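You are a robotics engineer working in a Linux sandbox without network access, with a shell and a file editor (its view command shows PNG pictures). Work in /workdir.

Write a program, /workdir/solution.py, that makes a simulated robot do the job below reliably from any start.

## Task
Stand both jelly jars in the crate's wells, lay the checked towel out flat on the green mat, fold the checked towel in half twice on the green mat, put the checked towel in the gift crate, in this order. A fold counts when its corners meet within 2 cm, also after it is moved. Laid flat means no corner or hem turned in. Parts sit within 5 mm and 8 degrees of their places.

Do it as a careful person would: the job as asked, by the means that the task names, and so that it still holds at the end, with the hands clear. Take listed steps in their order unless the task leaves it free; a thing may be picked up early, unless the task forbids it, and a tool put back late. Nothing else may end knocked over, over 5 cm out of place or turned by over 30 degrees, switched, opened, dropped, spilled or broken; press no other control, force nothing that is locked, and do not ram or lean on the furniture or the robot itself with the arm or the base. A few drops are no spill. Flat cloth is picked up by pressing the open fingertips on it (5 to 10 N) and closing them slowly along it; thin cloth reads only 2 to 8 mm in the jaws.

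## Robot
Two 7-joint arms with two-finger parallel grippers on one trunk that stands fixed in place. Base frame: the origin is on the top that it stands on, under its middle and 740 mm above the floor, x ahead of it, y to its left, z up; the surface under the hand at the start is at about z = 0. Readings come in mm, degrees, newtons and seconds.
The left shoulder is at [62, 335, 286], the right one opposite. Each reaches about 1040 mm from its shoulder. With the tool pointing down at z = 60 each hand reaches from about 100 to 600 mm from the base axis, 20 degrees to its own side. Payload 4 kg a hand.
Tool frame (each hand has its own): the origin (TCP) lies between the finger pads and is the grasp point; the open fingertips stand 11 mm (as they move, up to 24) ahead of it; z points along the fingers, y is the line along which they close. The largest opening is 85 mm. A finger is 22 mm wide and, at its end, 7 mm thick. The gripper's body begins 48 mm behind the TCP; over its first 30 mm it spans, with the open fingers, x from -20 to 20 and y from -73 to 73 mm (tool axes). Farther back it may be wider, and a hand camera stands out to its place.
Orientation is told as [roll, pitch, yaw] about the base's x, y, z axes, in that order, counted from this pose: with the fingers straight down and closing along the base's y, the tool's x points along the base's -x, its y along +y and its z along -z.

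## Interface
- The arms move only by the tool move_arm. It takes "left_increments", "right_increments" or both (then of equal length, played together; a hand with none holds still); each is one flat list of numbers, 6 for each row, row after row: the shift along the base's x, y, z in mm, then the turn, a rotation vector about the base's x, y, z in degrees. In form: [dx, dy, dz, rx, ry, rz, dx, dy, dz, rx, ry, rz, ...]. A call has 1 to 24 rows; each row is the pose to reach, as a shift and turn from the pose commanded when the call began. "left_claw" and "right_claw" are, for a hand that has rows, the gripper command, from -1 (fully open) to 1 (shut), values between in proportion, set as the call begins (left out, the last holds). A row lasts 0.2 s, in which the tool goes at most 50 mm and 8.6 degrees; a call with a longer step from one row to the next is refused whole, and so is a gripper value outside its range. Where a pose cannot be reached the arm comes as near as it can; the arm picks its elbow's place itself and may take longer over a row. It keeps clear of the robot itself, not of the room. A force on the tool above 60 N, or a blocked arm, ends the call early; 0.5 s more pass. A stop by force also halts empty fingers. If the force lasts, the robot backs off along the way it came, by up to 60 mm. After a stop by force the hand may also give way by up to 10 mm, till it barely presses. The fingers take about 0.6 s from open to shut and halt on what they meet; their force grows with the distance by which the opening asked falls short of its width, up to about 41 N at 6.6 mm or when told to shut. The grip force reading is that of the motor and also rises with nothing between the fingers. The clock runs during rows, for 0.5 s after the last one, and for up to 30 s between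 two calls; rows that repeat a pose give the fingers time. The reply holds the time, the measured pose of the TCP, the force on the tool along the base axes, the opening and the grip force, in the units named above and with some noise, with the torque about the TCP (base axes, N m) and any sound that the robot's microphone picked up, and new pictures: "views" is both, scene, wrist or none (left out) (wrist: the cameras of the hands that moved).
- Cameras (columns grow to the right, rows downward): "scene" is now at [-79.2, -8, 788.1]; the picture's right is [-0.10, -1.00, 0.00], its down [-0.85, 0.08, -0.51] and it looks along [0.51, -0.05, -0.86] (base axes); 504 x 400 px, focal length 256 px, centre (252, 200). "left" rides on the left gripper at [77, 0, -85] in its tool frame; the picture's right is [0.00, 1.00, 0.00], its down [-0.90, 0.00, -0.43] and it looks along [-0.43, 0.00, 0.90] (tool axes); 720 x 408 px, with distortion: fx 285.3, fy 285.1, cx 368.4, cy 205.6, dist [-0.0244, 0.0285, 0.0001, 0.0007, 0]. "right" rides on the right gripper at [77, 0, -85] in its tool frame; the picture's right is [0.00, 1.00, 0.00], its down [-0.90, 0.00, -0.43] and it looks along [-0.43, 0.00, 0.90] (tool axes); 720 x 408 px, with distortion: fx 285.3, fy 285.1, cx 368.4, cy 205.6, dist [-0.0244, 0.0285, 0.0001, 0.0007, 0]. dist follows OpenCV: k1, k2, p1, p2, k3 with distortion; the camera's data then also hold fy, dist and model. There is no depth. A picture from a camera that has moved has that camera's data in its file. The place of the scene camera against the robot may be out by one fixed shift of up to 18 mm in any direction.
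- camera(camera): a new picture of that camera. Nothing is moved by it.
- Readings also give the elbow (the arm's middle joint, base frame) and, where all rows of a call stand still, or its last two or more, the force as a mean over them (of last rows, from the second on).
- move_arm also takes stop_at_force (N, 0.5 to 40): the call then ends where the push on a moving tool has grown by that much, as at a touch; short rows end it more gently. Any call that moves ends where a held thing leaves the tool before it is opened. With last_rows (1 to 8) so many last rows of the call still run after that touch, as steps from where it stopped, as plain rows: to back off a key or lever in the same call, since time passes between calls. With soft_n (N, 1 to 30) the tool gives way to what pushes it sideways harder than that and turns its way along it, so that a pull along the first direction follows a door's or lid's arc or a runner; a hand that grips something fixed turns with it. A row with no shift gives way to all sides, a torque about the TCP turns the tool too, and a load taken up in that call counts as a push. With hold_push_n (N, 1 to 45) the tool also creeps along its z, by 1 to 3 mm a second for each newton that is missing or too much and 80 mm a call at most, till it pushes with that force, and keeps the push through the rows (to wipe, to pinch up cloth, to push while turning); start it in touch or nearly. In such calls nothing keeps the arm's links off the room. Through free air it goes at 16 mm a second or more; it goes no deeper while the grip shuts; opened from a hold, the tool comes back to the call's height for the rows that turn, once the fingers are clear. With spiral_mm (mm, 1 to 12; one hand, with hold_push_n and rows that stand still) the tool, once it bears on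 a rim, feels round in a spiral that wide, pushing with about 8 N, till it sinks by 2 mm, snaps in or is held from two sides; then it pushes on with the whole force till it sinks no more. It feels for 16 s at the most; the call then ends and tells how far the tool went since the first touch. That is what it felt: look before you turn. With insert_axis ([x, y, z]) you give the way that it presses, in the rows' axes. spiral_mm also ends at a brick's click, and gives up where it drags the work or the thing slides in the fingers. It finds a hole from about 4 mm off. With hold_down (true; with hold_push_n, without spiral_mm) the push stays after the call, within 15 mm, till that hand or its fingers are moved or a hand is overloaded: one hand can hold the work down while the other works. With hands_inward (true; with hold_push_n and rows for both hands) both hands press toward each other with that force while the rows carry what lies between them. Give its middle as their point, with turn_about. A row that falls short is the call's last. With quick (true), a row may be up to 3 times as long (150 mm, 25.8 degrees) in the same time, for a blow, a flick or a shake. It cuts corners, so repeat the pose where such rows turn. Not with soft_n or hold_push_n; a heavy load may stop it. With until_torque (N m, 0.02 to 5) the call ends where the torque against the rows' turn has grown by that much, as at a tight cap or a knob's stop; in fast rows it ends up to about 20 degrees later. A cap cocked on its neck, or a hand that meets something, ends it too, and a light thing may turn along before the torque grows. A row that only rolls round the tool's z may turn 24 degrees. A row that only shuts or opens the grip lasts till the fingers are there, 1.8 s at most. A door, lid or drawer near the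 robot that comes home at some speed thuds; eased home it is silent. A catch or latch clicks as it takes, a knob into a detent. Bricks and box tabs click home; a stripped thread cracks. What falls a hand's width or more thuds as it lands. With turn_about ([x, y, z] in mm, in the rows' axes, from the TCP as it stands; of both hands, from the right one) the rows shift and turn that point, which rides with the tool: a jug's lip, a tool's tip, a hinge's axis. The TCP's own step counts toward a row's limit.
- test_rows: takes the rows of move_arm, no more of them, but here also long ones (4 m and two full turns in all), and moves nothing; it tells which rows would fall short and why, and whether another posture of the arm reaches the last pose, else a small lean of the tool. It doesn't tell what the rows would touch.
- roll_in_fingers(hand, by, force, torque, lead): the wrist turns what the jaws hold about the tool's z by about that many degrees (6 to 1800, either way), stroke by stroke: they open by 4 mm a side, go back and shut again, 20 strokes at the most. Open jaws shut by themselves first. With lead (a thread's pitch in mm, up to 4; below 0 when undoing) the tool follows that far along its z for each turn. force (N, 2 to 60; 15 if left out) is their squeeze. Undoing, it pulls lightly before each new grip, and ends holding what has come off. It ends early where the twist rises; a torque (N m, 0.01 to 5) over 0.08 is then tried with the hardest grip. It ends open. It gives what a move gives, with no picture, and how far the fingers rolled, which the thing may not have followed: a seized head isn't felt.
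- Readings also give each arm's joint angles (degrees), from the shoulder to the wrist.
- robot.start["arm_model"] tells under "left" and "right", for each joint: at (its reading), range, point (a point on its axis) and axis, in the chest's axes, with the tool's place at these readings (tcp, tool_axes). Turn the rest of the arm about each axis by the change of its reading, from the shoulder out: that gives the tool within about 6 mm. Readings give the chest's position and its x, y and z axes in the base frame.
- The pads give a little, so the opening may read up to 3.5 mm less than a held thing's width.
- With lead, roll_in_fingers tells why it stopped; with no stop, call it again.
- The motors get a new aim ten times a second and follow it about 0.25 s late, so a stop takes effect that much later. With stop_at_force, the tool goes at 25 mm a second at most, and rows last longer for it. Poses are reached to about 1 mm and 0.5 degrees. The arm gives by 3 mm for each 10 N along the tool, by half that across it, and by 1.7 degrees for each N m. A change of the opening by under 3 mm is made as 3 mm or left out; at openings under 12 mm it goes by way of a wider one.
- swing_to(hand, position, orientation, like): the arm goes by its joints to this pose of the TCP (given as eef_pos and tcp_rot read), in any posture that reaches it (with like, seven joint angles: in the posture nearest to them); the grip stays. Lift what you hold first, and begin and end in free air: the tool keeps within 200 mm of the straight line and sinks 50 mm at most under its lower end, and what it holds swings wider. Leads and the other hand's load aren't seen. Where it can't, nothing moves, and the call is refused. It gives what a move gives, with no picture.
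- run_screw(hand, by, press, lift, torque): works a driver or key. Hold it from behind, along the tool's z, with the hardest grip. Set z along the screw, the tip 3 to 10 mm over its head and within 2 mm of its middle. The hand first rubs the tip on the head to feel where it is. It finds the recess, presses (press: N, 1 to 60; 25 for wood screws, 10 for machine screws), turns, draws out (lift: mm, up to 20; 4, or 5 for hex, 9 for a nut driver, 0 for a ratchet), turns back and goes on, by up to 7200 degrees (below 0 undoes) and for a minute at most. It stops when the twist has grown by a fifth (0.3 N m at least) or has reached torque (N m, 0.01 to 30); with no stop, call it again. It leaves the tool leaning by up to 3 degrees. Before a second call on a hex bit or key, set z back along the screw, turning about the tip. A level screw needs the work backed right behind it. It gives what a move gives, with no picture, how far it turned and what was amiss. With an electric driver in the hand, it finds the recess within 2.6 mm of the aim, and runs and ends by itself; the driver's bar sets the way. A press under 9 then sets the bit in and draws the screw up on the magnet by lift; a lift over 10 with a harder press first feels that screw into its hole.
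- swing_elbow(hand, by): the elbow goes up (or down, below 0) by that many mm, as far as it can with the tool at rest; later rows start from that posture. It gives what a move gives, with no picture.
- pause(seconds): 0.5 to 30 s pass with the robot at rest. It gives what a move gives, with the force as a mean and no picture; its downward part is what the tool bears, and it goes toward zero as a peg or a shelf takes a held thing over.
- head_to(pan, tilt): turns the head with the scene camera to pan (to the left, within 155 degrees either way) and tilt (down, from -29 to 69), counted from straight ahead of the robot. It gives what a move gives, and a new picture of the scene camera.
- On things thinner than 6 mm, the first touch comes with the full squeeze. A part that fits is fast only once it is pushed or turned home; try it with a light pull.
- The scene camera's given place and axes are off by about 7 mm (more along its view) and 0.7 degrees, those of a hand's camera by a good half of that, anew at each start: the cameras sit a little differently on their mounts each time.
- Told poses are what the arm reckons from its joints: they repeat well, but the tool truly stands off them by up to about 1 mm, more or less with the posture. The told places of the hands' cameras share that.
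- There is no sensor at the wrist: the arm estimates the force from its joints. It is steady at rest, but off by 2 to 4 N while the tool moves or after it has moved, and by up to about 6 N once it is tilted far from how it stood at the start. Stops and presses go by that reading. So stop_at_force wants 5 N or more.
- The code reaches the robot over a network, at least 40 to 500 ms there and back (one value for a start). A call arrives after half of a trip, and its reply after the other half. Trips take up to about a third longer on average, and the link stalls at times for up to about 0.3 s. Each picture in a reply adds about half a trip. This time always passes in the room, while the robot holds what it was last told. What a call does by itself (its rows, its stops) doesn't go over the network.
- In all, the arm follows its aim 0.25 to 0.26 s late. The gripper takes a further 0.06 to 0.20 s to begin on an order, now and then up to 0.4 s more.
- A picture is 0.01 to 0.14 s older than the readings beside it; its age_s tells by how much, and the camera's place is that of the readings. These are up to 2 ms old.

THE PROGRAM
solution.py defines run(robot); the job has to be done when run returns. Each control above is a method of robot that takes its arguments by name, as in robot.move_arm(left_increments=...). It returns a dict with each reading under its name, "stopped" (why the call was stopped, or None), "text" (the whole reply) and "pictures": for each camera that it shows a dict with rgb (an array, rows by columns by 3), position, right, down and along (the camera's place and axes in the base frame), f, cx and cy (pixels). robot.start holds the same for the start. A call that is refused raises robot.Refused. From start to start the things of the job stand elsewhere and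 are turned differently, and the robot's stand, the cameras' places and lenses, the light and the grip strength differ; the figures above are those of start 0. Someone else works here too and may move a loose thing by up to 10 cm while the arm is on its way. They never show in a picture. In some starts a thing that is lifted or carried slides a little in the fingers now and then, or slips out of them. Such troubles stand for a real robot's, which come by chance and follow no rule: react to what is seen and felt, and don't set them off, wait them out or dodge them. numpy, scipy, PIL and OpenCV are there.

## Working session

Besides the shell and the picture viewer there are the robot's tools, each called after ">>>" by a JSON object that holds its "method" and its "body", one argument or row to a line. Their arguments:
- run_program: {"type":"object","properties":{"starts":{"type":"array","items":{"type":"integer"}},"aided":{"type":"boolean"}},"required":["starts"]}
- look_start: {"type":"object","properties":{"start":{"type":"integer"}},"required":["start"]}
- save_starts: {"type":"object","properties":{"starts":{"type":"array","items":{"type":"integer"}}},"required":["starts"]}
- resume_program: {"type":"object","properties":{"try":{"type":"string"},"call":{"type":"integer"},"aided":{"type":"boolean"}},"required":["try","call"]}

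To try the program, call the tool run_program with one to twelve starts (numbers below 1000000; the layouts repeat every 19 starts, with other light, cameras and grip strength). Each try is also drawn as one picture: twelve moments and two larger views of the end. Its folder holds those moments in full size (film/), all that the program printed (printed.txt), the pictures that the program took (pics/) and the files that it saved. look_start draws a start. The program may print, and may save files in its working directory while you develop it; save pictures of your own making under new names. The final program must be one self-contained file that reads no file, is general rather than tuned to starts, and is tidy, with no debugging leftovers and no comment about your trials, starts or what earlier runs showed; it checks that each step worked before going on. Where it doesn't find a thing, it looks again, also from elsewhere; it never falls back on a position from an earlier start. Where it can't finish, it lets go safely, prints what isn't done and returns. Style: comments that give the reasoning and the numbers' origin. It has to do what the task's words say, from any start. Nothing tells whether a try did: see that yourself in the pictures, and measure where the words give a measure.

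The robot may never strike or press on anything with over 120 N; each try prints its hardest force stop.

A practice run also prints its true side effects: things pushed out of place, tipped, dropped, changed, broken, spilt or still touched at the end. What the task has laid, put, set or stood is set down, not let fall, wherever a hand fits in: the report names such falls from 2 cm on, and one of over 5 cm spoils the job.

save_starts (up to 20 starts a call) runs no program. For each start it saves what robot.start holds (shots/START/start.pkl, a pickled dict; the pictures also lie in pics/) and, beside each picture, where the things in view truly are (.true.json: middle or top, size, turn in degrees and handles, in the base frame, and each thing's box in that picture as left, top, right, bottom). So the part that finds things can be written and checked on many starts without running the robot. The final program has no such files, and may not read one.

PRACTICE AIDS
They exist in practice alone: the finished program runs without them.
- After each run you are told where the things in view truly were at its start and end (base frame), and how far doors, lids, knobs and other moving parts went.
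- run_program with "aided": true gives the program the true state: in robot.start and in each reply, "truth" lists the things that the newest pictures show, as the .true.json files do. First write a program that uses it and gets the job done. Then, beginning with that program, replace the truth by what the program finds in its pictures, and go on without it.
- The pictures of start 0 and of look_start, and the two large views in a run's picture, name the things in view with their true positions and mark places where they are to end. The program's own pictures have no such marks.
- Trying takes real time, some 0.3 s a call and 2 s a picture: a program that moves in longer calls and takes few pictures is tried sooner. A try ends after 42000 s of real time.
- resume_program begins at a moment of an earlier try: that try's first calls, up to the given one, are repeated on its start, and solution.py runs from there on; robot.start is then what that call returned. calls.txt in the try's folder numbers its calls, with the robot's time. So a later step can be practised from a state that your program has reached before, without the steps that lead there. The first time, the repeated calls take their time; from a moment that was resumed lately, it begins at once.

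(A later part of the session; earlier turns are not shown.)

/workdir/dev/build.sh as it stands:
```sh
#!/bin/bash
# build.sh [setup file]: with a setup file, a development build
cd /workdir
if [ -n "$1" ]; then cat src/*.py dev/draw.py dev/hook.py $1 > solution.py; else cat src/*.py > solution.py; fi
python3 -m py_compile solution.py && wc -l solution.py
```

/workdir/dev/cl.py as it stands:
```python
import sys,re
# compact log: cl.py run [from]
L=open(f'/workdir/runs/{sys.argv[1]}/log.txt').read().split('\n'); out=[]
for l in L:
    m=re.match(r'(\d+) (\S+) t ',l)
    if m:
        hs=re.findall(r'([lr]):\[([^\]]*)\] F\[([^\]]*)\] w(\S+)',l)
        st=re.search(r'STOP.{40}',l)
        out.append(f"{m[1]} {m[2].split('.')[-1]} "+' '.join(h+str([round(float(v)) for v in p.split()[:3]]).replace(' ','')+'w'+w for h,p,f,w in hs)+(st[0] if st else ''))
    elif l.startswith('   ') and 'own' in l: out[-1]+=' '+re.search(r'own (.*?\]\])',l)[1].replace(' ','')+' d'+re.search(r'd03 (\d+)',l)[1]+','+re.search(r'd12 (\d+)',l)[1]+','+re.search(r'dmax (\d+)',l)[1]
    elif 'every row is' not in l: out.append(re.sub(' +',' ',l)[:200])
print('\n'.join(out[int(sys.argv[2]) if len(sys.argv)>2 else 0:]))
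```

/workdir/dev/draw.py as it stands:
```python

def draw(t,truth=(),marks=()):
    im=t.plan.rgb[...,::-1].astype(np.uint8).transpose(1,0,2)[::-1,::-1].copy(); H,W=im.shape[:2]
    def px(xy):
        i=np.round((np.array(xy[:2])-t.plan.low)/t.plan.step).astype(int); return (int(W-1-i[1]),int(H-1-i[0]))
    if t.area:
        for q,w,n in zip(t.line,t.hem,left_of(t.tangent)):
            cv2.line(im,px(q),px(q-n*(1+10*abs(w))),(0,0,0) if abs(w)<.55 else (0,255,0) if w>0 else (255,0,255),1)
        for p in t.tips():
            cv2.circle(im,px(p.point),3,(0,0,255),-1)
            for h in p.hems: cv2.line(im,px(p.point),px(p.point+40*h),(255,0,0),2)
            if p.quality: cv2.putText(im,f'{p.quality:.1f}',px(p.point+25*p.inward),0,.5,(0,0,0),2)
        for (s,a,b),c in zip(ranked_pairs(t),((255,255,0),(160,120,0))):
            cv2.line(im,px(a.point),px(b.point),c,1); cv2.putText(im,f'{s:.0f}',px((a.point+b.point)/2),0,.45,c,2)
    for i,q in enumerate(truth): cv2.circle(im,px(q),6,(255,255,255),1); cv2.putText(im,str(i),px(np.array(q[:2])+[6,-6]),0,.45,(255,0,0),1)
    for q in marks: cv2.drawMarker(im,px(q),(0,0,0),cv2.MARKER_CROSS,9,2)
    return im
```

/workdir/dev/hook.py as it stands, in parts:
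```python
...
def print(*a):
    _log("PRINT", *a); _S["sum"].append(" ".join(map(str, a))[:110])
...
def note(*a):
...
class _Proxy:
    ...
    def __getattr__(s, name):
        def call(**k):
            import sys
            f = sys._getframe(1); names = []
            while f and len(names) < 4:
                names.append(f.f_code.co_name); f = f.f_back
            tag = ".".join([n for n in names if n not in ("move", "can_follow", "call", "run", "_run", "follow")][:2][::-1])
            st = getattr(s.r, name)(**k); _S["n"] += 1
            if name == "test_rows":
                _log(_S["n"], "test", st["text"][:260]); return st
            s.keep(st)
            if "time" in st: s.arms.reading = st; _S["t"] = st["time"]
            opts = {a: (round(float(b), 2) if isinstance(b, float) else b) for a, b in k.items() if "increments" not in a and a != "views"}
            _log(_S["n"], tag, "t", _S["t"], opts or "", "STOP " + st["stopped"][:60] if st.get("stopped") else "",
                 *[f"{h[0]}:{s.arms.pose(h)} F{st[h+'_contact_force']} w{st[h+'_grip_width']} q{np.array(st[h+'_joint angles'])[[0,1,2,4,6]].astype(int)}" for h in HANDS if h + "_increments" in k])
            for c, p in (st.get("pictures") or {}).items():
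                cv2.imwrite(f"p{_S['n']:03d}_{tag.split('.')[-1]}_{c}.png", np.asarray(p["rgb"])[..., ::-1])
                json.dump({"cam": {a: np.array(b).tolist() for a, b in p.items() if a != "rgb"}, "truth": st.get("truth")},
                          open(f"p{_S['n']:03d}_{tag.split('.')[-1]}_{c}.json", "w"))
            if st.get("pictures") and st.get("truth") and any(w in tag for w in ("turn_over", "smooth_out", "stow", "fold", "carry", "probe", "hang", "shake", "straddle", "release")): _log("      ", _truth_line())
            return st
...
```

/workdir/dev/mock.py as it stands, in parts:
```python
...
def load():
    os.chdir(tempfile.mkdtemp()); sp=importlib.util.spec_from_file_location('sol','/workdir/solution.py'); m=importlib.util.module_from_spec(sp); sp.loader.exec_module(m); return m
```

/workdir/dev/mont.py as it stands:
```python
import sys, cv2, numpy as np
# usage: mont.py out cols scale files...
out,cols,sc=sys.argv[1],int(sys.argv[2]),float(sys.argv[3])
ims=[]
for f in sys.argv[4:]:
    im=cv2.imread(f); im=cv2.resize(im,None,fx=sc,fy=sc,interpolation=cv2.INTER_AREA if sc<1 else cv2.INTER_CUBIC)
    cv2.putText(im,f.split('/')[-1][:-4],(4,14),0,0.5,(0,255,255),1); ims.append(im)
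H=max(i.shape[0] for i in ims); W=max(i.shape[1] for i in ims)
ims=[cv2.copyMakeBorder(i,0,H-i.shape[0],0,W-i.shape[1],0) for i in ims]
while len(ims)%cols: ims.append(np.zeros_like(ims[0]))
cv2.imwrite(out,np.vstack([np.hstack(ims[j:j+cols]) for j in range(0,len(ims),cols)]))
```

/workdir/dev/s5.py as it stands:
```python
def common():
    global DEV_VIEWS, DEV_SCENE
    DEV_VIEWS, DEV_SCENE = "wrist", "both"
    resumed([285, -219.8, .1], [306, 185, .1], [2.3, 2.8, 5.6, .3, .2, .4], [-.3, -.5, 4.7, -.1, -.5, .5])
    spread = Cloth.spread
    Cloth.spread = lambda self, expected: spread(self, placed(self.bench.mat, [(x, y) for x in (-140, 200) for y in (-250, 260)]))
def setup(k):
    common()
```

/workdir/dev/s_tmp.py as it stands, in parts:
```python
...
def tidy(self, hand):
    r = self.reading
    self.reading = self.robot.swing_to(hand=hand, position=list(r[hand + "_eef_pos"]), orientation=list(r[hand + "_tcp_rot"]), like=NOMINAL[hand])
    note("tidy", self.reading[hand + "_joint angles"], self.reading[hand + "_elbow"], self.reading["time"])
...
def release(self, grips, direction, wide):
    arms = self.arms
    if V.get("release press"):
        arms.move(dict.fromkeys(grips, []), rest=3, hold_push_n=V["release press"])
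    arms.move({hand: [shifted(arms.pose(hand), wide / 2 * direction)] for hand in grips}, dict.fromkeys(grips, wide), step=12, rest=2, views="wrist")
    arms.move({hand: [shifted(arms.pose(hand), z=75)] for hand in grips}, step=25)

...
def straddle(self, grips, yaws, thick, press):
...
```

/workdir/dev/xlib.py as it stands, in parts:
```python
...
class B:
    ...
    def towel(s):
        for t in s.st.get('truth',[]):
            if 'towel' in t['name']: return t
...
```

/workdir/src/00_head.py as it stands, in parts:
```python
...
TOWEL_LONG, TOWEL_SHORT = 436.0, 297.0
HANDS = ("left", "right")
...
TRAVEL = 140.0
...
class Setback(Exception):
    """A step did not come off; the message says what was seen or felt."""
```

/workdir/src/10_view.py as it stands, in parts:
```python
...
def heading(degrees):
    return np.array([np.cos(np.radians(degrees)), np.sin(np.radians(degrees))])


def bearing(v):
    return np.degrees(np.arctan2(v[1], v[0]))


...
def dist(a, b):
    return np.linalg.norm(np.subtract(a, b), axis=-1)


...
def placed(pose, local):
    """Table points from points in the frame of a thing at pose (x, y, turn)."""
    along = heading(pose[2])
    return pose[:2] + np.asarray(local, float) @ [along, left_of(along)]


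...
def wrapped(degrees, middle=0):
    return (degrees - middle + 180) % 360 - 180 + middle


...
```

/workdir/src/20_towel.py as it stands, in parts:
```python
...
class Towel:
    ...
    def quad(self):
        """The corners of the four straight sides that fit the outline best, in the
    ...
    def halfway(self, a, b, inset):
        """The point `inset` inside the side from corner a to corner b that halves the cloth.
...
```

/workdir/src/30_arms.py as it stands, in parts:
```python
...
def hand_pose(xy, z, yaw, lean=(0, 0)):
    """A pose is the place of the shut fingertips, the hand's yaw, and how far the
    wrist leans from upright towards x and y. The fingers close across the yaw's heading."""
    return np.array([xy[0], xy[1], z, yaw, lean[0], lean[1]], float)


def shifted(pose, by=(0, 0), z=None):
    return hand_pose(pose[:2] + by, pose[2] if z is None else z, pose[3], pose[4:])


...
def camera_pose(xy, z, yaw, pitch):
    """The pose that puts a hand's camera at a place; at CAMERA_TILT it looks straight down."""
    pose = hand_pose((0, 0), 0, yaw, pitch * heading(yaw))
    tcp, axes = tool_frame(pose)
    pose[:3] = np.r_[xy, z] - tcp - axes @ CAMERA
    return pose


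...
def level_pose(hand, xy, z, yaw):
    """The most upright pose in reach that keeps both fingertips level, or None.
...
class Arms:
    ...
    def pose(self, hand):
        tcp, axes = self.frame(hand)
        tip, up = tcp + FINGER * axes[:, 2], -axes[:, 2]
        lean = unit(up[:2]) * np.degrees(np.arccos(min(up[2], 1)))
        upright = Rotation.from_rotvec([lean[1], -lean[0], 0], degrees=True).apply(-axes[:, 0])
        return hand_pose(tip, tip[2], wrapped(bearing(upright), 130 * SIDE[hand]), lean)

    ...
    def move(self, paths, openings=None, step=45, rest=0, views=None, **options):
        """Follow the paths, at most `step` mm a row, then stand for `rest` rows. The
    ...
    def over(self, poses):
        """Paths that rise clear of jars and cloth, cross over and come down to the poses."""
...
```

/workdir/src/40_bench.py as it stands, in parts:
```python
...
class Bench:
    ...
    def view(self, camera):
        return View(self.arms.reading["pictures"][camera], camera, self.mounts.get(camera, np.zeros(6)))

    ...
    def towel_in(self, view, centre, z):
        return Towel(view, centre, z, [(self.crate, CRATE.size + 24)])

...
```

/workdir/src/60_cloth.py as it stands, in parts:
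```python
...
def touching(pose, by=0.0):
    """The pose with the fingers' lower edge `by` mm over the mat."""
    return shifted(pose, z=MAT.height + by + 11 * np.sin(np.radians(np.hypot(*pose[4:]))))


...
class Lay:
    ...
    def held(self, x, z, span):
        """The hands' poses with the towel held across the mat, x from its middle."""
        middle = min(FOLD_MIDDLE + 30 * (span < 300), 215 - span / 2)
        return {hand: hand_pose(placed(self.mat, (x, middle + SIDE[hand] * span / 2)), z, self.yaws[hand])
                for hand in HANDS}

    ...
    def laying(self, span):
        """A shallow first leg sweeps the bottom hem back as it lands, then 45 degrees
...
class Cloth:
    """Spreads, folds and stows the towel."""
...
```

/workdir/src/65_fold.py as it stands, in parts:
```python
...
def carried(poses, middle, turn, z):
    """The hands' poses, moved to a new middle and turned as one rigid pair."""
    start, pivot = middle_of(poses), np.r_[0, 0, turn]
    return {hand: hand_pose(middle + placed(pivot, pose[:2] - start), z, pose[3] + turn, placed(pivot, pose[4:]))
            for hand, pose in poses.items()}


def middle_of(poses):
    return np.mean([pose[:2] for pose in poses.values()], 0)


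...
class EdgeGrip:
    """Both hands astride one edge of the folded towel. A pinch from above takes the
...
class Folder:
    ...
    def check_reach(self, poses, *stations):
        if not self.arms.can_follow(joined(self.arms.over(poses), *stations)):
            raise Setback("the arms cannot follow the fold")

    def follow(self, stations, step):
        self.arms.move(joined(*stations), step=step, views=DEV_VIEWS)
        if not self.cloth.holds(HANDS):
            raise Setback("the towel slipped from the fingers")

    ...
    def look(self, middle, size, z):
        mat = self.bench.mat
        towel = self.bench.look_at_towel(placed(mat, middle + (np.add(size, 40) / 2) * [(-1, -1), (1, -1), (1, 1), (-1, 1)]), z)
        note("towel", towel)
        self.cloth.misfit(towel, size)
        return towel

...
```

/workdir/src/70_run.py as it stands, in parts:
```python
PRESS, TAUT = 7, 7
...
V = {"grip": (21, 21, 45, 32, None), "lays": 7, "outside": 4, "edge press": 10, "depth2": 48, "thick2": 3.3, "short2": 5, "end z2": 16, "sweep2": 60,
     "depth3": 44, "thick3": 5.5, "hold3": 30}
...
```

View /workdir/view/a.png

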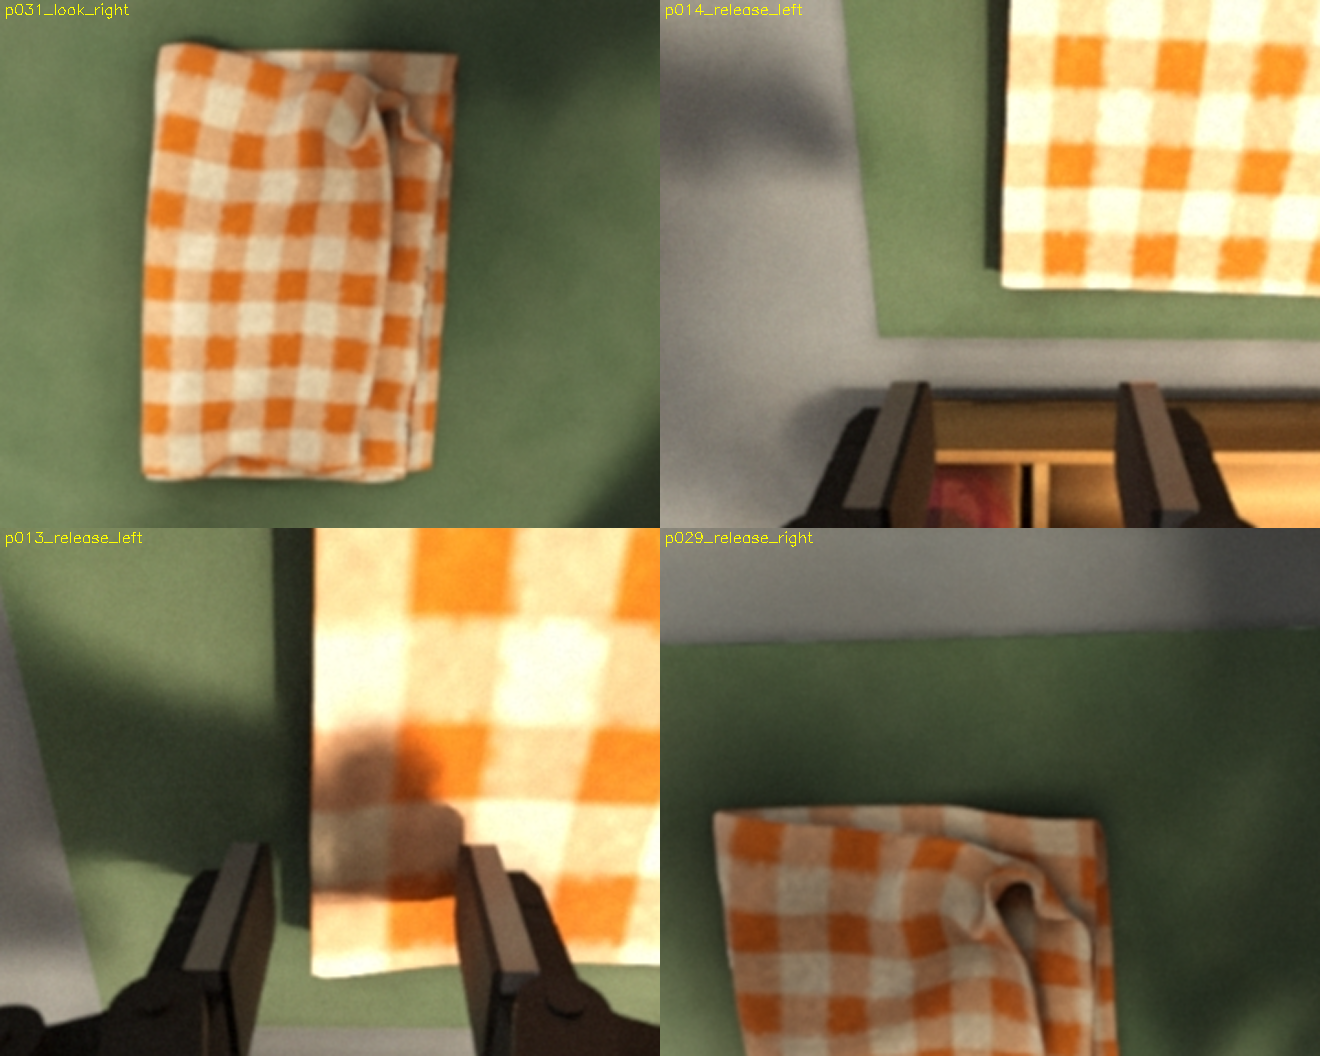

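```bash
cd /workdir && cat > dev/y1.py <<'E'
STRIP = np.array([26.0, 25])
V.update({"elev": 58, "radius": 185, "end z": 18, "lean share": 0.4, "turn": 1})
def foldL(self, towel):
    arms, mat = self.arms, self.bench.mat
    if abs(arms.reading["right_joint angles"][0]) > 110: arms.tidy("right")
    near_right, far_right, far_left, near_left = towel.quad()
    points = {"left": towel.halfway(far_left, near_left, 25), "right": towel.halfway(near_right, far_right, 25)}
    across = bearing(points["left"] - points["right"])
    poses = {"left": level_pose("left", points["left"], 0, across), "right": level_pose("right", points["right"], 0, across - 180)}
    note("points", points)
    up, down = self.laying(poses, placed(mat, STRIP + (TOWEL_SHORT / 4 - 20, 0)), heading(mat[2]), mat[2] + 90 - across, TOWEL_SHORT / 2 - 25)
    self.check_reach(poses, *up, *down)
    arms.move(arms.over({hand: shifted(pose, z=60) for hand, pose in poses.items()}), dict.fromkeys(HANDS, 51))
    arms.move({hand: [touching(pose, 6)] for hand, pose in poses.items()}, step=35)
    arms.move(dict.fromkeys(HANDS, []), rest=3, hold_push_n=PRESS)
    arms.move(dict.fromkeys(HANDS, []), dict.fromkeys(HANDS, 0), rest=4, hold_push_n=PRESS)
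    self.follow([{hand: shifted(arms.pose(hand), z=28) for hand in HANDS}], 15)
    self.follow(up, 30)
    self.follow(down, 24)
    return towel

def page_turn(self, towel):
    arms, mat = self.arms, self.bench.mat
    way = heading(mat[2])
    centre = middle_of({hand: arms.pose(hand) for hand in HANDS})
    start = arms.pose("right")
    reach = dist(start[:2], centre)
    arms.move({"left": [shifted(arms.pose("left"), 8 * way)]}, {"left": 36}, rest=1)
    arms.move(arms.over({"left": camera_pose(placed(mat, (30, 400)), 260, 270, 55)}), views="both")
    path = []
    for part in np.linspace(0, 1, 13)[1:]:
        out = heading(mat[2] - 90 - 180 * part)
        elevation = V["elev"] * np.sin(np.pi * part) ** 0.7 if part < 1 else 0
        radius = reach + (V["radius"] - reach) * np.sin(np.pi * part) ** 0.5 if part < 1 else reach
        path.append(hand_pose(centre + radius * np.cos(np.radians(elevation)) * out, V["end z"] + radius * np.sin(np.radians(elevation)),
                              start[3] - 180 * part * V["turn"], -V["lean share"] * elevation * out))
    for k in range(0, 12, 3):
        arms.move({"right": path[k:k + 3], "left": []}, step=25, views="both")
    arms.move({"right": [shifted(arms.pose("right"), 8 * way)], "left": []}, {"right": 36}, rest=1, views="both")
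    arms.move({"right": [shifted(arms.pose("right"), z=TRAVEL)]}, step=25)
    return self.look(STRIP + (0, TOWEL_LONG / 4), (TOWEL_SHORT / 2, TOWEL_LONG / 2), 8.0)

def stop(self, towel): raise Setback("end of experiment")
Folder.fold_first, Folder.fold_second, Folder.shake_down = foldL, page_turn, stop
E
sed -i 's/"straddle", "release"))/"straddle", "release", "page", "scoop"))/' dev/hook.py
cat dev/s5.py dev/y1.py > dev/s_tmp.py && dev/build.sh dev/s_tmp.py
```

```text
1560 solution.py
```

>>> {"method": "resume_program", "body": {
  "try": "006_start5",
  "call": 103,
  "aided": true
}}

```text
start 5: the program ran to its end; ended at 305 s after 21 calls; force stops 0; side effects: none; picture: runs/027_start5/film.png
truly, at the start (base frame, mm): cactus jelly jar middle [276.0, 435.0, 41.0], turned -103.0 degrees; cactus jelly jar middle [405.0, 373.0, 41.0], turned 177.0 degrees; checked towel middle [578.0, -328.0, 23.0], its own corners [[662.0, -442.0, 20.0], [566.0, -426.0, 1.0], [465.0, -234.0, 9.0], [634.0, -407.0, 37.0]], 21% lying open; green mat top [285.0, -220.0, 2.0], turned 90.0 degrees; gift crate top [269.0, 185.0, 5.0], turned 90.0 degrees; gift crate middle [303.0, 185.0, 20.0], turned 90.0 degrees
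truly, at the end (base frame, mm): cactus jelly jar middle [445.0, 251.0, 46.0], turned -126.0 degrees; cactus jelly jar middle [446.0, 116.0, 46.0], turned 170.0 degrees; checked towel middle [298.0, -109.0, 9.0], its own corners [[255.0, -20.0, 6.0], [246.0, -40.0, 6.0], [246.0, 24.0, 3.0], [245.0, 12.0, 5.0]], 29% lying open; green mat top [285.0, -220.0, 2.0], turned 90.0 degrees; gift crate top [272.0, 185.0, 5.0], turned 90.0 degrees; gift crate middle [306.0, 185.0, 20.0], turned 90.0 degrees; press lever middle [190.0, 530.0, 25.0], turned 180.0 degrees; press lid middle [348.0, 565.0, 21.0], turned 90.0 degrees
0.97 | Not done: the right hand fell short | sim 305s wall 354s
```

```bash
cd /workdir && python3 dev/cl.py 027_start5; ls runs/027_start5 | grep png
```

```text
2 look l[420,200,260]w85.2 r[462,-214,299]w85.2
TOWEL 2 area 0.97 open 0.98 top 15.0 own [[174, -423, 5], [456, -417, 3], [461, 10, 13], [183, 3, 3]] d03 426 d12 427 d01 282 d23 278 dmax 520
NOTE quad [[165.0, -424.0], [460.0, -418.0], [467.0, 14.0], [176.0, 14.0]] sides [294.6 432.1 291.4 437.6] lacking [6.8 4. 5.4 7.5] area 0.975
3 tidy 
NOTE points {'left': array([317.6, -12.1]), 'right': array([ 308.7, -394.9])}
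5 foldL l[317,-13,59]w51.2 r[308,-394,60]w51.2
6 foldL l[317,-12,8]w51.2 r[309,-395,10]w51.2
7 foldL l[318,-12,1]w51.5 r[310,-394,6]w51.2
8 foldL l[319,-13,4]w2.5 r[309,-394,6]w2.5
9 foldL l[318,-12,23]w2.5 r[309,-394,25]w2.5 [[185,-420,8],[434,-419,3],[440,12,12],[201,5,3]] d425,431,502
10 foldL l[204,-3,145]w2.5 r[205,-387,146]w2.5 [[190,-412,20],[193,-406,17],[204,22,21],[178,12,25]] d424,428,434
11 foldL l[365,-4,14]w2.5 r[366,-386,14]w2.5 [[242,-413,13],[242,-408,9],[243,24,3],[243,11,5]] d424,432,437
12 page_turn l[373,-3,13]w36.5
13 page_turn l[330,161,140]w36.5
14 page_turn l[314,224,136]w36.5 [[242,-413,13],[242,-408,9],[246,24,3],[245,12,5]] d425,432,437
15 page_turn l[314,224,136]w36.5 r[273,-286,150]w2.5 [[198,-326,51],[231,-345,39],[246,24,3],[245,12,5]] d344,371,371
16 page_turn l[314,224,136]w36.5 r[268,-195,175]w2.5 [[185,-149,85],[182,-164,79],[246,24,3],[245,12,5]] d190,213,213
17 page_turn l[314,224,136]w36.5 r[273,-103,150]w2.5 [[253,-35,44],[241,-50,36],[246,24,3],[245,12,5]] d62,81,81
18 page_turn l[314,224,136]w36.5 r[274,-103,151]w2.5 [[257,-33,46],[244,-47,38],[246,24,3],[245,12,5]] d62,79,79
PRINT Not done: the right hand fell short
19 let_go r[274,-103,55]w2.5
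20 let_go r[274,-103,55]w45.2
21 let_go l[314,224,140]w36.5 r[273,-103,140]w45.2

film.png
p002_look_left.png
p002_look_right.png
p009_foldL_left.png
p009_foldL_right.png
p010_foldL_left.png
p010_foldL_right.png
p011_foldL_left.png
p011_foldL_right.png
p014_page_turn_left.png
p014_page_turn_scene.png
p015_page_turn_left.png
p015_page_turn_right.png
p015_page_turn_scene.png
p016_page_turn_left.png
p016_page_turn_right.png
p016_page_turn_scene.png
p017_page_turn_left.png
p017_page_turn_right.png
p017_page_turn_scene.png
p018_page_turn_left.png
p018_page_turn_right.png
p018_page_turn_scene.png
t01_002.png
```

```bash
cd /workdir/runs/027_start5 && grep -E "^(16|17|18) " log.txt | cut -c1-330; python3 ../../dev/mont.py /workdir/view/a.png 3 0.85 p014_page_turn_left.png p015_page_turn_left.png p016_page_turn_left.png p017_page_turn_left.png p016_page_turn_right.png p017_page_turn_right.png p014_page_turn_scene.png p016_page_turn_scene.png p017_page_turn_scene.png
```

```text
16 page_turn t 297.6   l:[313.8 224.  135.8 270.3   0.  -55.2] F[-0.3, 0.4, -0.4] w36.5 q[ 99  80  89 -25 -89] r:[ 267.5 -194.8  174.8 -180.2   23.5   -0.3] F[-0.3, -1.9, 1.1] w2.5 q[ 16  18  -5  -7 -18]
17 page_turn t 300.2   l:[313.8 224.1 135.8 270.3   0.  -55.2] F[-0.1, 0.5, -0.4] w36.5 q[ 99  80  89 -25 -89] r:[ 273.3 -102.9  150.2 -225.2   12.8  -12.5] F[-0.7, -2.4, 2.0] w2.5 q[ 26  14  -2 -21 -59]
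18 page_turn t 301.3   l:[313.8 224.1 135.8 270.3   0.  -55.2] F[-0.2, 0.3, -0.4] w36.5 q[ 99  80  89 -25 -89] r:[ 273.6 -103.   150.6 -225.1   12.8  -12.5] F[-0.4, -2.6, 1.8] w2.5 q[ 26  14  -2 -21 -59]
```

View /workdir/view/a.png

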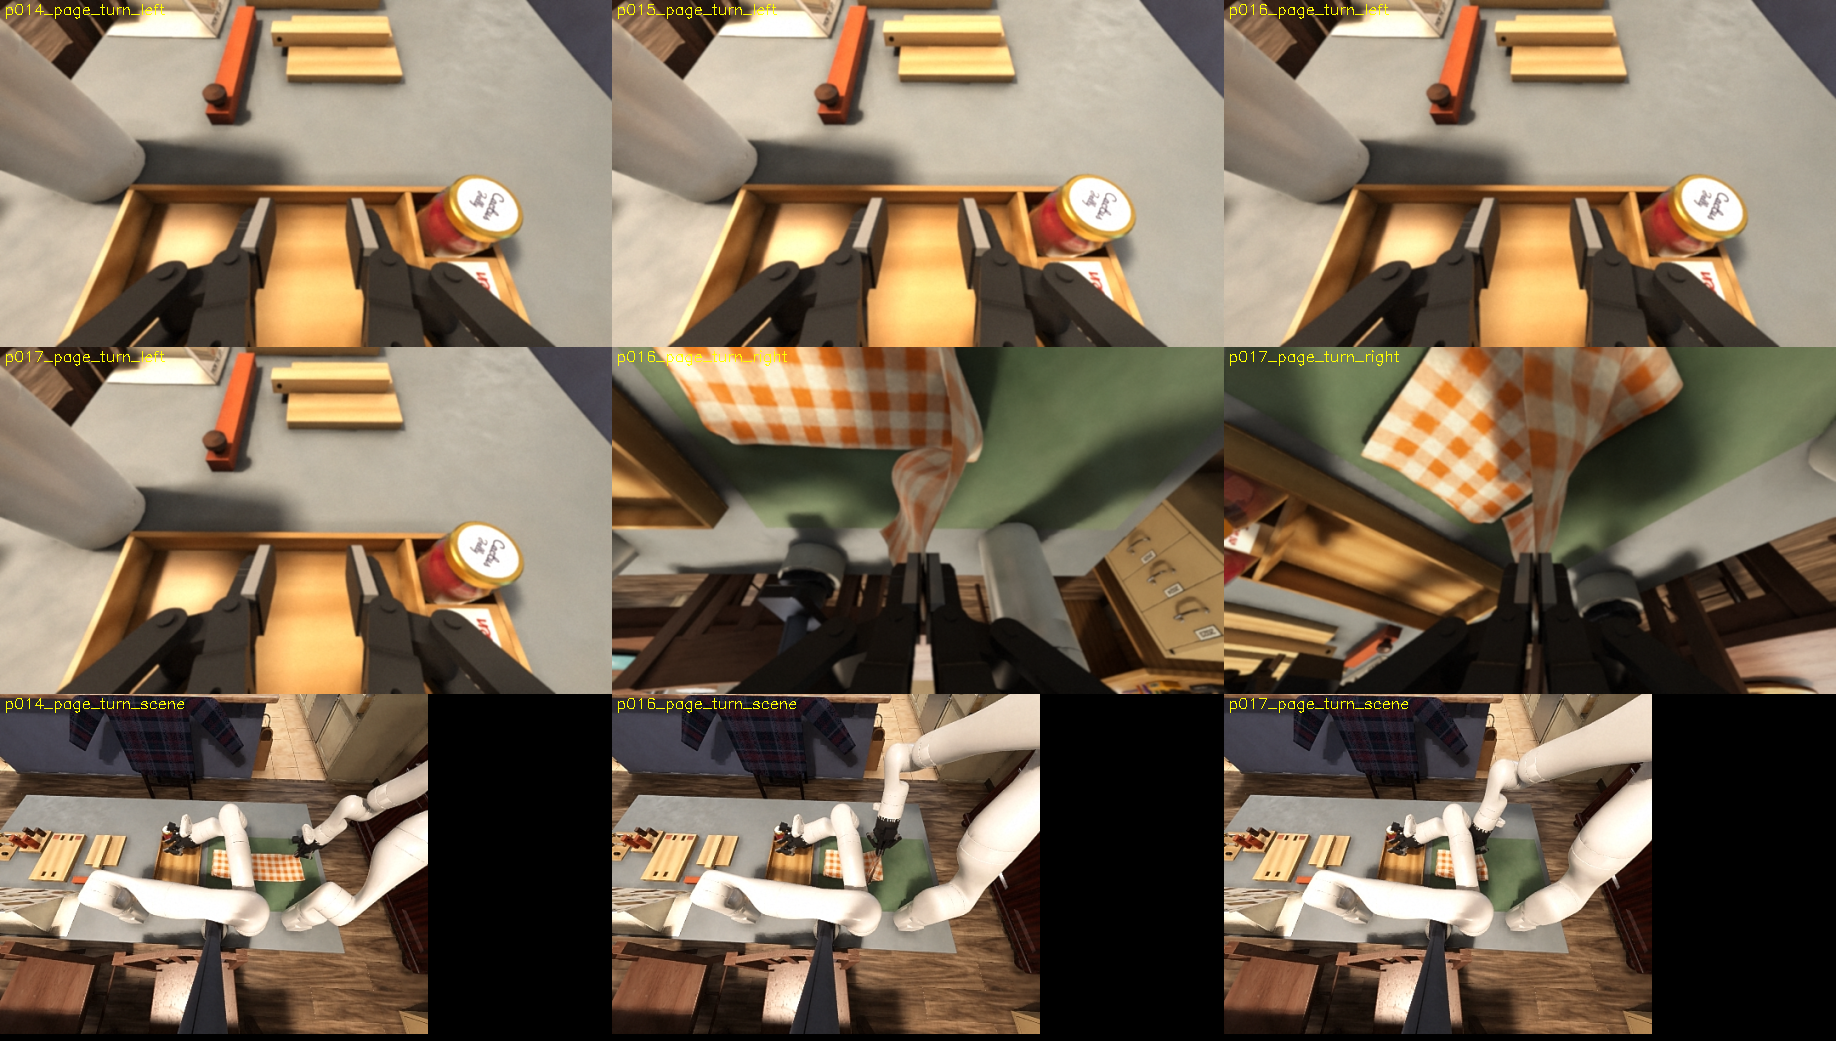

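```bash
cd /workdir && sed -i 's/camera_pose(placed(mat, (30, 400)), 260, 270, 55)/camera_pose(placed(mat, (30, 520)), 270, 270, -22)/' dev/y1.py && cat > dev/y1b.py <<'E'
_common = common
def setup(k):
    _common(); Cloth.spread = lambda self, expected: None; Folder.fold_first = lambda self, towel: None
E
cat dev/s5.py dev/y1.py dev/y1b.py > dev/s_tmp.py && dev/build.sh dev/s_tmp.py; sed -n 112,118p runs/027_start5/calls.txt | cut -c1-120
```

```text
1563 solution.py
112 277.4 s move_arm
113 280.0 s move_arm
114 282.9 s move_arm
115 284.1 s move_arm
116 289.5 s move_arm
117 291.9 s move_arm
118 294.9 s move_arm
```

>>> {"method": "resume_program", "body": {
  "try": "027_start5",
  "call": 115,
  "aided": true
}}

```text
start 5: the program ran to its end; ended at 315 s after 13 calls; force stops 0; side effects: none; picture: runs/028_start5/film.png
truly, at the start (base frame, mm): cactus jelly jar middle [276.0, 435.0, 41.0], turned -103.0 degrees; cactus jelly jar middle [405.0, 373.0, 41.0], turned 177.0 degrees; checked towel middle [578.0, -328.0, 23.0], its own corners [[662.0, -442.0, 20.0], [566.0, -426.0, 1.0], [465.0, -234.0, 9.0], [634.0, -407.0, 37.0]], 21% lying open; green mat top [285.0, -220.0, 2.0], turned 90.0 degrees; gift crate top [269.0, 185.0, 5.0], turned 90.0 degrees; gift crate middle [303.0, 185.0, 20.0], turned 90.0 degrees
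truly, at the end (base frame, mm): cactus jelly jar middle [445.0, 251.0, 46.0], turned -126.0 degrees; cactus jelly jar middle [446.0, 116.0, 46.0], turned 170.0 degrees; checked towel middle [308.0, -79.0, 7.0], its own corners [[266.0, 10.0, 6.0], [257.0, 9.0, 11.0], [246.0, 24.0, 3.0], [246.0, 14.0, 5.0]], 26% lying open; green mat top [285.0, -220.0, 2.0], turned 90.0 degrees; gift crate top [272.0, 185.0, 5.0], turned 90.0 degrees; gift crate middle [306.0, 185.0, 20.0], turned 90.0 degrees
0.25 | Not done: end of experiment | sim 315s wall 263s
```

```bash
cd /workdir/runs/028_start5 && python3 ../../dev/cl.py 028_start5; python3 ../../dev/mont.py /workdir/view/a.png 3 0.85 $(ls p*page_turn_left.png) $(ls p*page_turn_right.png | tail -2) p*look_right.png
```

```text
1 page_turn l[381,-3,14]w36.5
2 page_turn l[325,157,190]w36.5
3 page_turn l[314,188,199]w36.5 [[242,-413,13],[242,-408,9],[246,24,3],[245,12,5]] d425,432,437
4 page_turn l[314,188,199]w36.5 r[277,-287,150]w2.5 [[200,-326,51],[232,-328,35],[246,24,3],[245,12,5]] d344,354,356
5 page_turn l[314,188,199]w36.5 r[272,-194,175]w2.5 [[187,-157,84],[188,-162,78],[246,24,3],[245,12,5]] d195,209,209
6 page_turn l[314,188,199]w36.5 r[277,-103,151]w2.5 [[266,-30,47],[252,-44,38],[246,24,3],[245,12,5]] d63,77,77
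7 page_turn l[314,188,199]w36.5 r[368,-4,20]w2.5 [[265,10,6],[257,9,11],[246,24,3],[246,14,5]] d19,20,24
8 page_turn l[314,188,199]w36.5 r[376,-3,17]w36.5 [[266,10,6],[257,9,11],[246,24,3],[246,14,5]] d20,20,25
9 page_turn r[377,-3,141]w36.5
11 look l[412,200,255]w85.2 r[237,-79,212]w85.2
12 look l[420,200,260]w85.2 r[225,-86,218]w85.2
TOWEL 12 area 0.25 open 0.26 top 28.0 own [[266, 10, 6], [257, 9, 11], [246, 24, 3], [246, 14, 5]] d03 20 d12 20 d01 10 d23 10 dmax 25
NOTE quad [[229.0, -187.0], [379.0, -195.0], [393.0, 26.0], [242.0, 27.0]] sides [150.7 221.4 151.2 214. ] lacking [4.3 2.6 2. 7. ] area 0.995
PRINT Not done: end of experiment
13 let_go l[420,200,260]w85.2 r[225,-86,218]w85.2
```

View /workdir/view/a.png

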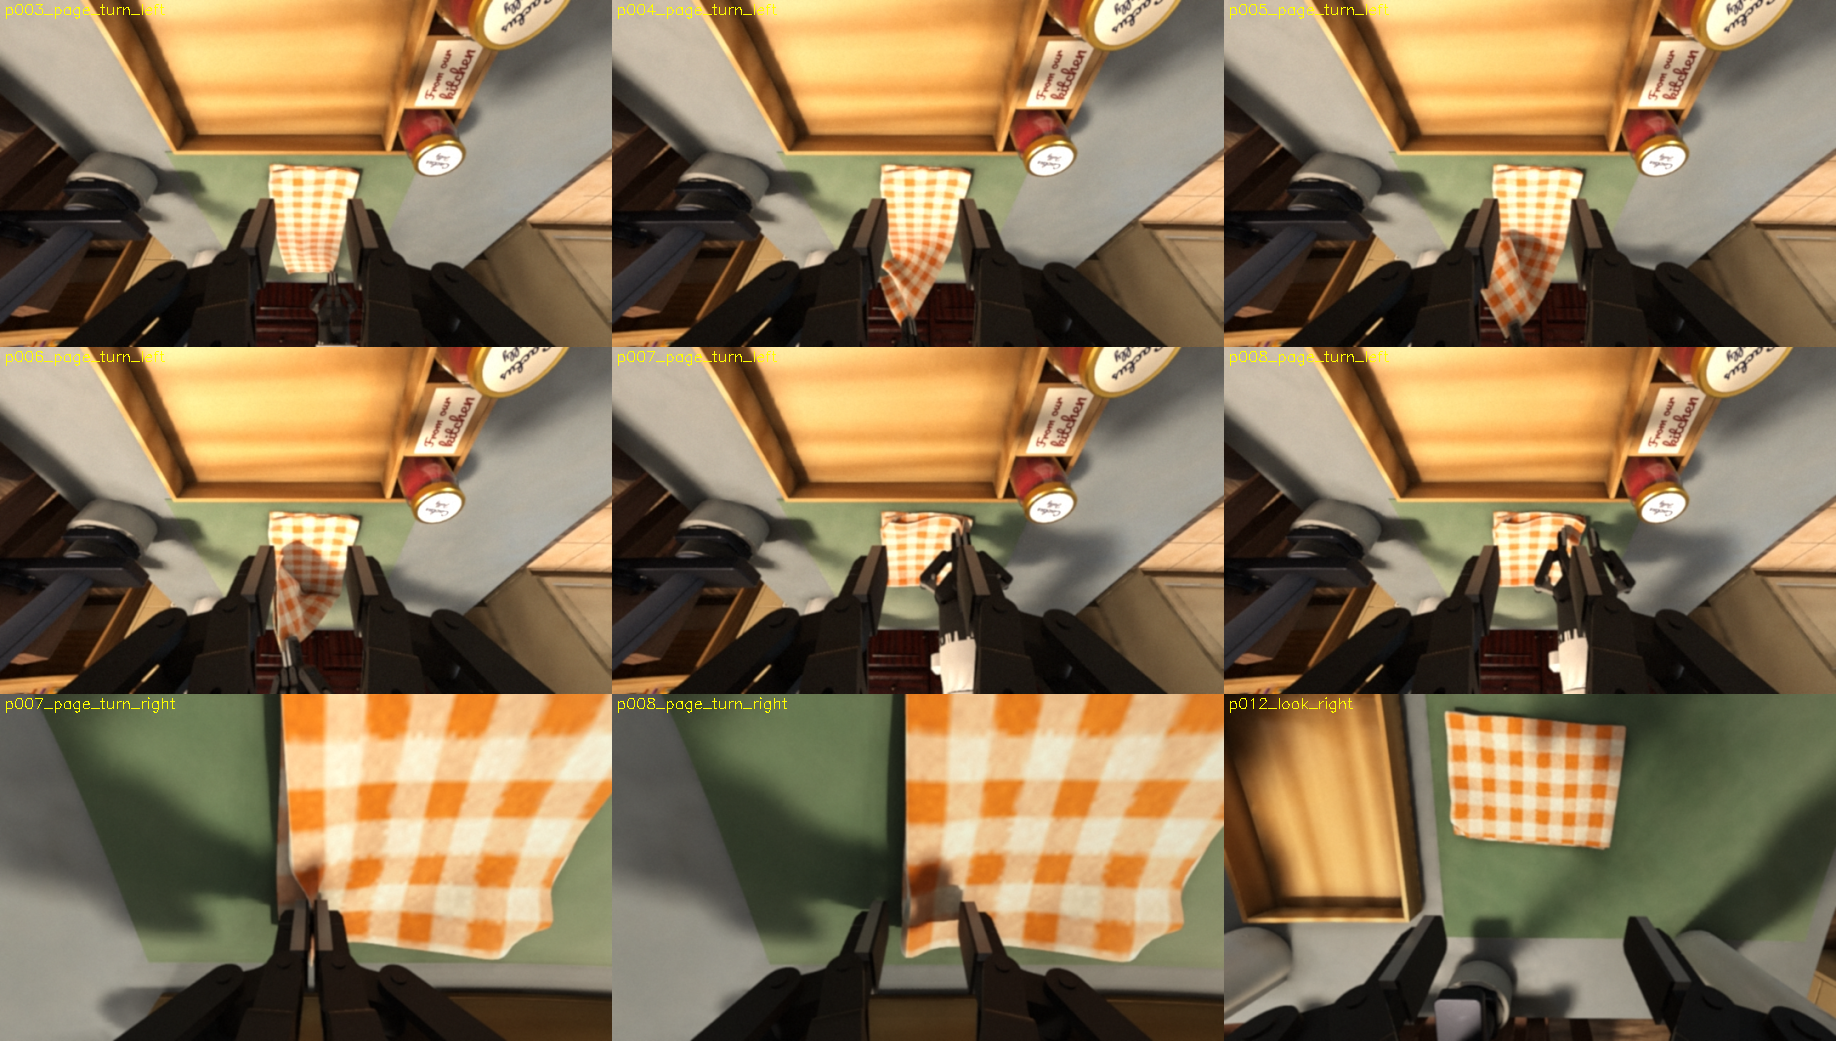

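```bash
cd /workdir && cat > dev/y2.py <<'E'
def crease_grip(self, towel):
    _, far_right, far_left, _ = towel.quad()
    grip = EdgeGrip(towel, {"right": far_right, "left": far_left}, V["depth3"], V["thick3"], (25, 25))
    return grip
def _poses(self, closed, z=0):
    width = self.opening * (1 - closed)
    tilt = min(np.degrees(self.thickness / (width + 7)), 1.8 * self.thickness)
    return {hand: hand_pose(point - width / 2 * self.inward, z, wrapped(bearing(self.inward) + 90, {"left": 200, "right": -130}[hand]), -tilt * self.inward)
            for hand, point in self.points.items()}
EdgeGrip.poses = _poses
def shake(self, towel):
    mat = self.bench.mat
    grip = crease_grip(self, towel)
    poses, way, drop = grip.held(), heading(mat[2]), TOWEL_SHORT / 2 - V["hold3"]
    up, down = self.laying(poses, placed(mat, STRIP + (TOWEL_SHORT / 4 - V["hold3"], 100)), way, wrapped(mat[2] + 180 - bearing(grip.inward)), drop)
    up[0] = carried(poses, middle_of(poses) + 25 * grip.inward, 0, 75)
    self.check_reach(grip.poses(0), *up, *down)
    self.straddle(grip)
    self.follow(up, 25)
    self.follow(down, 20)
    self.release(way, 0)
    return self.look(STRIP + (0, 100), (TOWEL_SHORT / 2, TOWEL_LONG / 2), 8.0)
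def see(self, towel):
    towel = self.bench.towel_in(self.bench.view("right"), placed(self.bench.mat, STRIP + (0, 100)), 12.0); note("towel", towel); return towel
def setup(k):
    common(); Cloth.spread = lambda self, expected: None; Folder.fold_first = lambda self, towel: None
    Folder.fold_second, Folder.shake_down, Folder.stow = see, shake, stop
    V.update(VAR)
E
(cat dev/s5.py dev/y1.py dev/y2.py; echo 'VAR={"depth3":48,"thick3":4.2,"hold3":40}') > dev/s_tmp.py && dev/build.sh dev/s_tmp.py; python3 -c "
import json
for x in json.load(open('runs/028_start5/p012_look_right.json'))['truth']:
    if 'towel' in x['name']: print(x)"
```

```text
1589 solution.py
{'name': 'checked towel', 'centre': [308.0, -79.0, 7.0], 'corners': [[389.0, 19.0, 4.0], [246.0, 24.0, 3.0], [233.0, -182.0, 19.0], [378.0, -192.0, 12.0]], 'top_z': 28.0, 'own_corners': [[266.0, 10.0, 6.0], [257.0, 9.0, 11.0], [246.0, 24.0, 3.0], [246.0, 14.0, 5.0]], 'lies_open': 0.26}
```

>>> {"method": "resume_program", "body": {
  "try": "028_start5",
  "call": 127,
  "aided": true
}}

```text
start 5: the program ran to its end; ended at 351 s after 18 calls; force stops 0; side effects: none; picture: runs/029_start5/film.png
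truly, at the start (base frame, mm): cactus jelly jar middle [276.0, 435.0, 41.0], turned -103.0 degrees; cactus jelly jar middle [405.0, 373.0, 41.0], turned 177.0 degrees; checked towel middle [578.0, -328.0, 23.0], its own corners [[662.0, -442.0, 20.0], [566.0, -426.0, 1.0], [465.0, -234.0, 9.0], [634.0, -407.0, 37.0]], 21% lying open; green mat top [285.0, -220.0, 2.0], turned 90.0 degrees; gift crate top [269.0, 185.0, 5.0], turned 90.0 degrees; gift crate middle [303.0, 185.0, 20.0], turned 90.0 degrees
truly, at the end (base frame, mm): cactus jelly jar middle [445.0, 251.0, 46.0], turned -126.0 degrees; cactus jelly jar middle [446.0, 116.0, 46.0], turned 170.0 degrees; checked towel middle [314.0, -94.0, 6.0], its own corners [[263.0, 16.0, 8.0], [272.0, 2.0, 9.0], [243.0, 5.0, 3.0], [243.0, 0.0, 5.0]], 26% lying open; green mat top [285.0, -220.0, 2.0], turned 90.0 degrees; gift crate top [272.0, 185.0, 5.0], turned 90.0 degrees; gift crate middle [306.0, 185.0, 20.0], turned 90.0 degrees
0.24 | 0.25[26,30,17,5] | Not done: end of experiment | sim 350s wall 227s
```

```bash
cd /workdir && python3 dev/cl.py 029_start5
```

```text
TOWEL 0 area 0.24 open 0.26 top 28.0 own [[266, 10, 6], [257, 9, 11], [246, 24, 3], [246, 14, 5]] d03 20 d12 20 d01 10 d23 10 dmax 25
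2 straddle l[368,2,140]w52.5 r[358,-168,140]w52.5
3 straddle l[368,2,70]w52.5 r[358,-168,71]w52.5
4 straddle l[368,1,10]w52.5 r[358,-167,9]w52.5
5 straddle l[368,0,1]w52.8 r[358,-167,2]w52.5 [[266,10,6],[257,9,11],[246,24,3],[246,14,5]] d20,20,25
6 straddle l[364,1,4]w40.0 r[353,-167,3]w40.8 [[268,12,7],[260,12,10],[246,24,3],[247,15,5]] d21,20,25
7 straddle l[358,2,5]w28.8 r[349,-166,5]w28.0 [[268,12,7],[260,12,10],[246,24,3],[247,15,5]] d21,20,25
8 straddle l[349,2,7]w14.5 r[340,-165,6]w15.5 [[267,12,6],[259,12,11],[246,24,3],[247,15,5]] d20,19,24
9 straddle l[344,3,9]w7.2 r[333,-164,8]w7.5 [[267,12,7],[259,14,12],[246,24,3],[247,15,5]] d20,19,25
10 straddle l[340,3,22]w4.5 r[329,-166,24]w4.5 [[267,12,7],[260,17,12],[246,24,3],[246,15,5]] d21,18,25
11 shake l[204,-10,131]w4.5 r[206,-180,131]w4.5 [[201,9,42],[168,-3,54],[212,5,20],[198,-7,22]] d26,56,56
12 shake l[344,-10,16]w4.8 r[343,-179,18]w5.2 [[261,17,9],[272,2,10],[241,6,3],[241,1,5]] d26,32,32
13 release l[353,-8,14]w35.5 r[352,-182,14]w36.5 [[263,16,9],[272,2,10],[243,5,3],[243,0,5]] d26,30,30
14 release l[352,-8,140]w35.5 r[352,-182,140]w36.5 [[263,16,8],[272,2,9],[243,5,3],[243,0,5]] d26,30,30
16 look l[421,200,260]w85.2 r[311,-221,209]w84.8
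17 look l[421,200,260]w85.2 r[311,-221,209]w84.8
TOWEL 17 area 0.25 open 0.26 top 29.0 own [[263, 16, 8], [272, 2, 9], [243, 5, 3], [243, 0, 5]] d03 26 d12 30 d01 17 d23 5 dmax 30
NOTE quad [[240.0, -202.0], [385.0, -206.0], [400.0, 10.0], [240.0, 17.0]] sides [145.3 216. 160.4 219. ] lacking [ 4.8 4.9 1.7 17.1] area 1.005
PRINT Not done: end of experiment
18 let_go l[421,200,260]w85.2 r[311,-221,209]w84.8
```

```bash
cd /workdir/runs/029_start5 && python3 ../../dev/mont.py /workdir/view/a.png 3 0.85 p005*left.png p007*left.png p009*left.png p010*left.png p011*left.png p012*left.png p013*left.png p010*right.png p017*right.png
```

```text
(no output)
```

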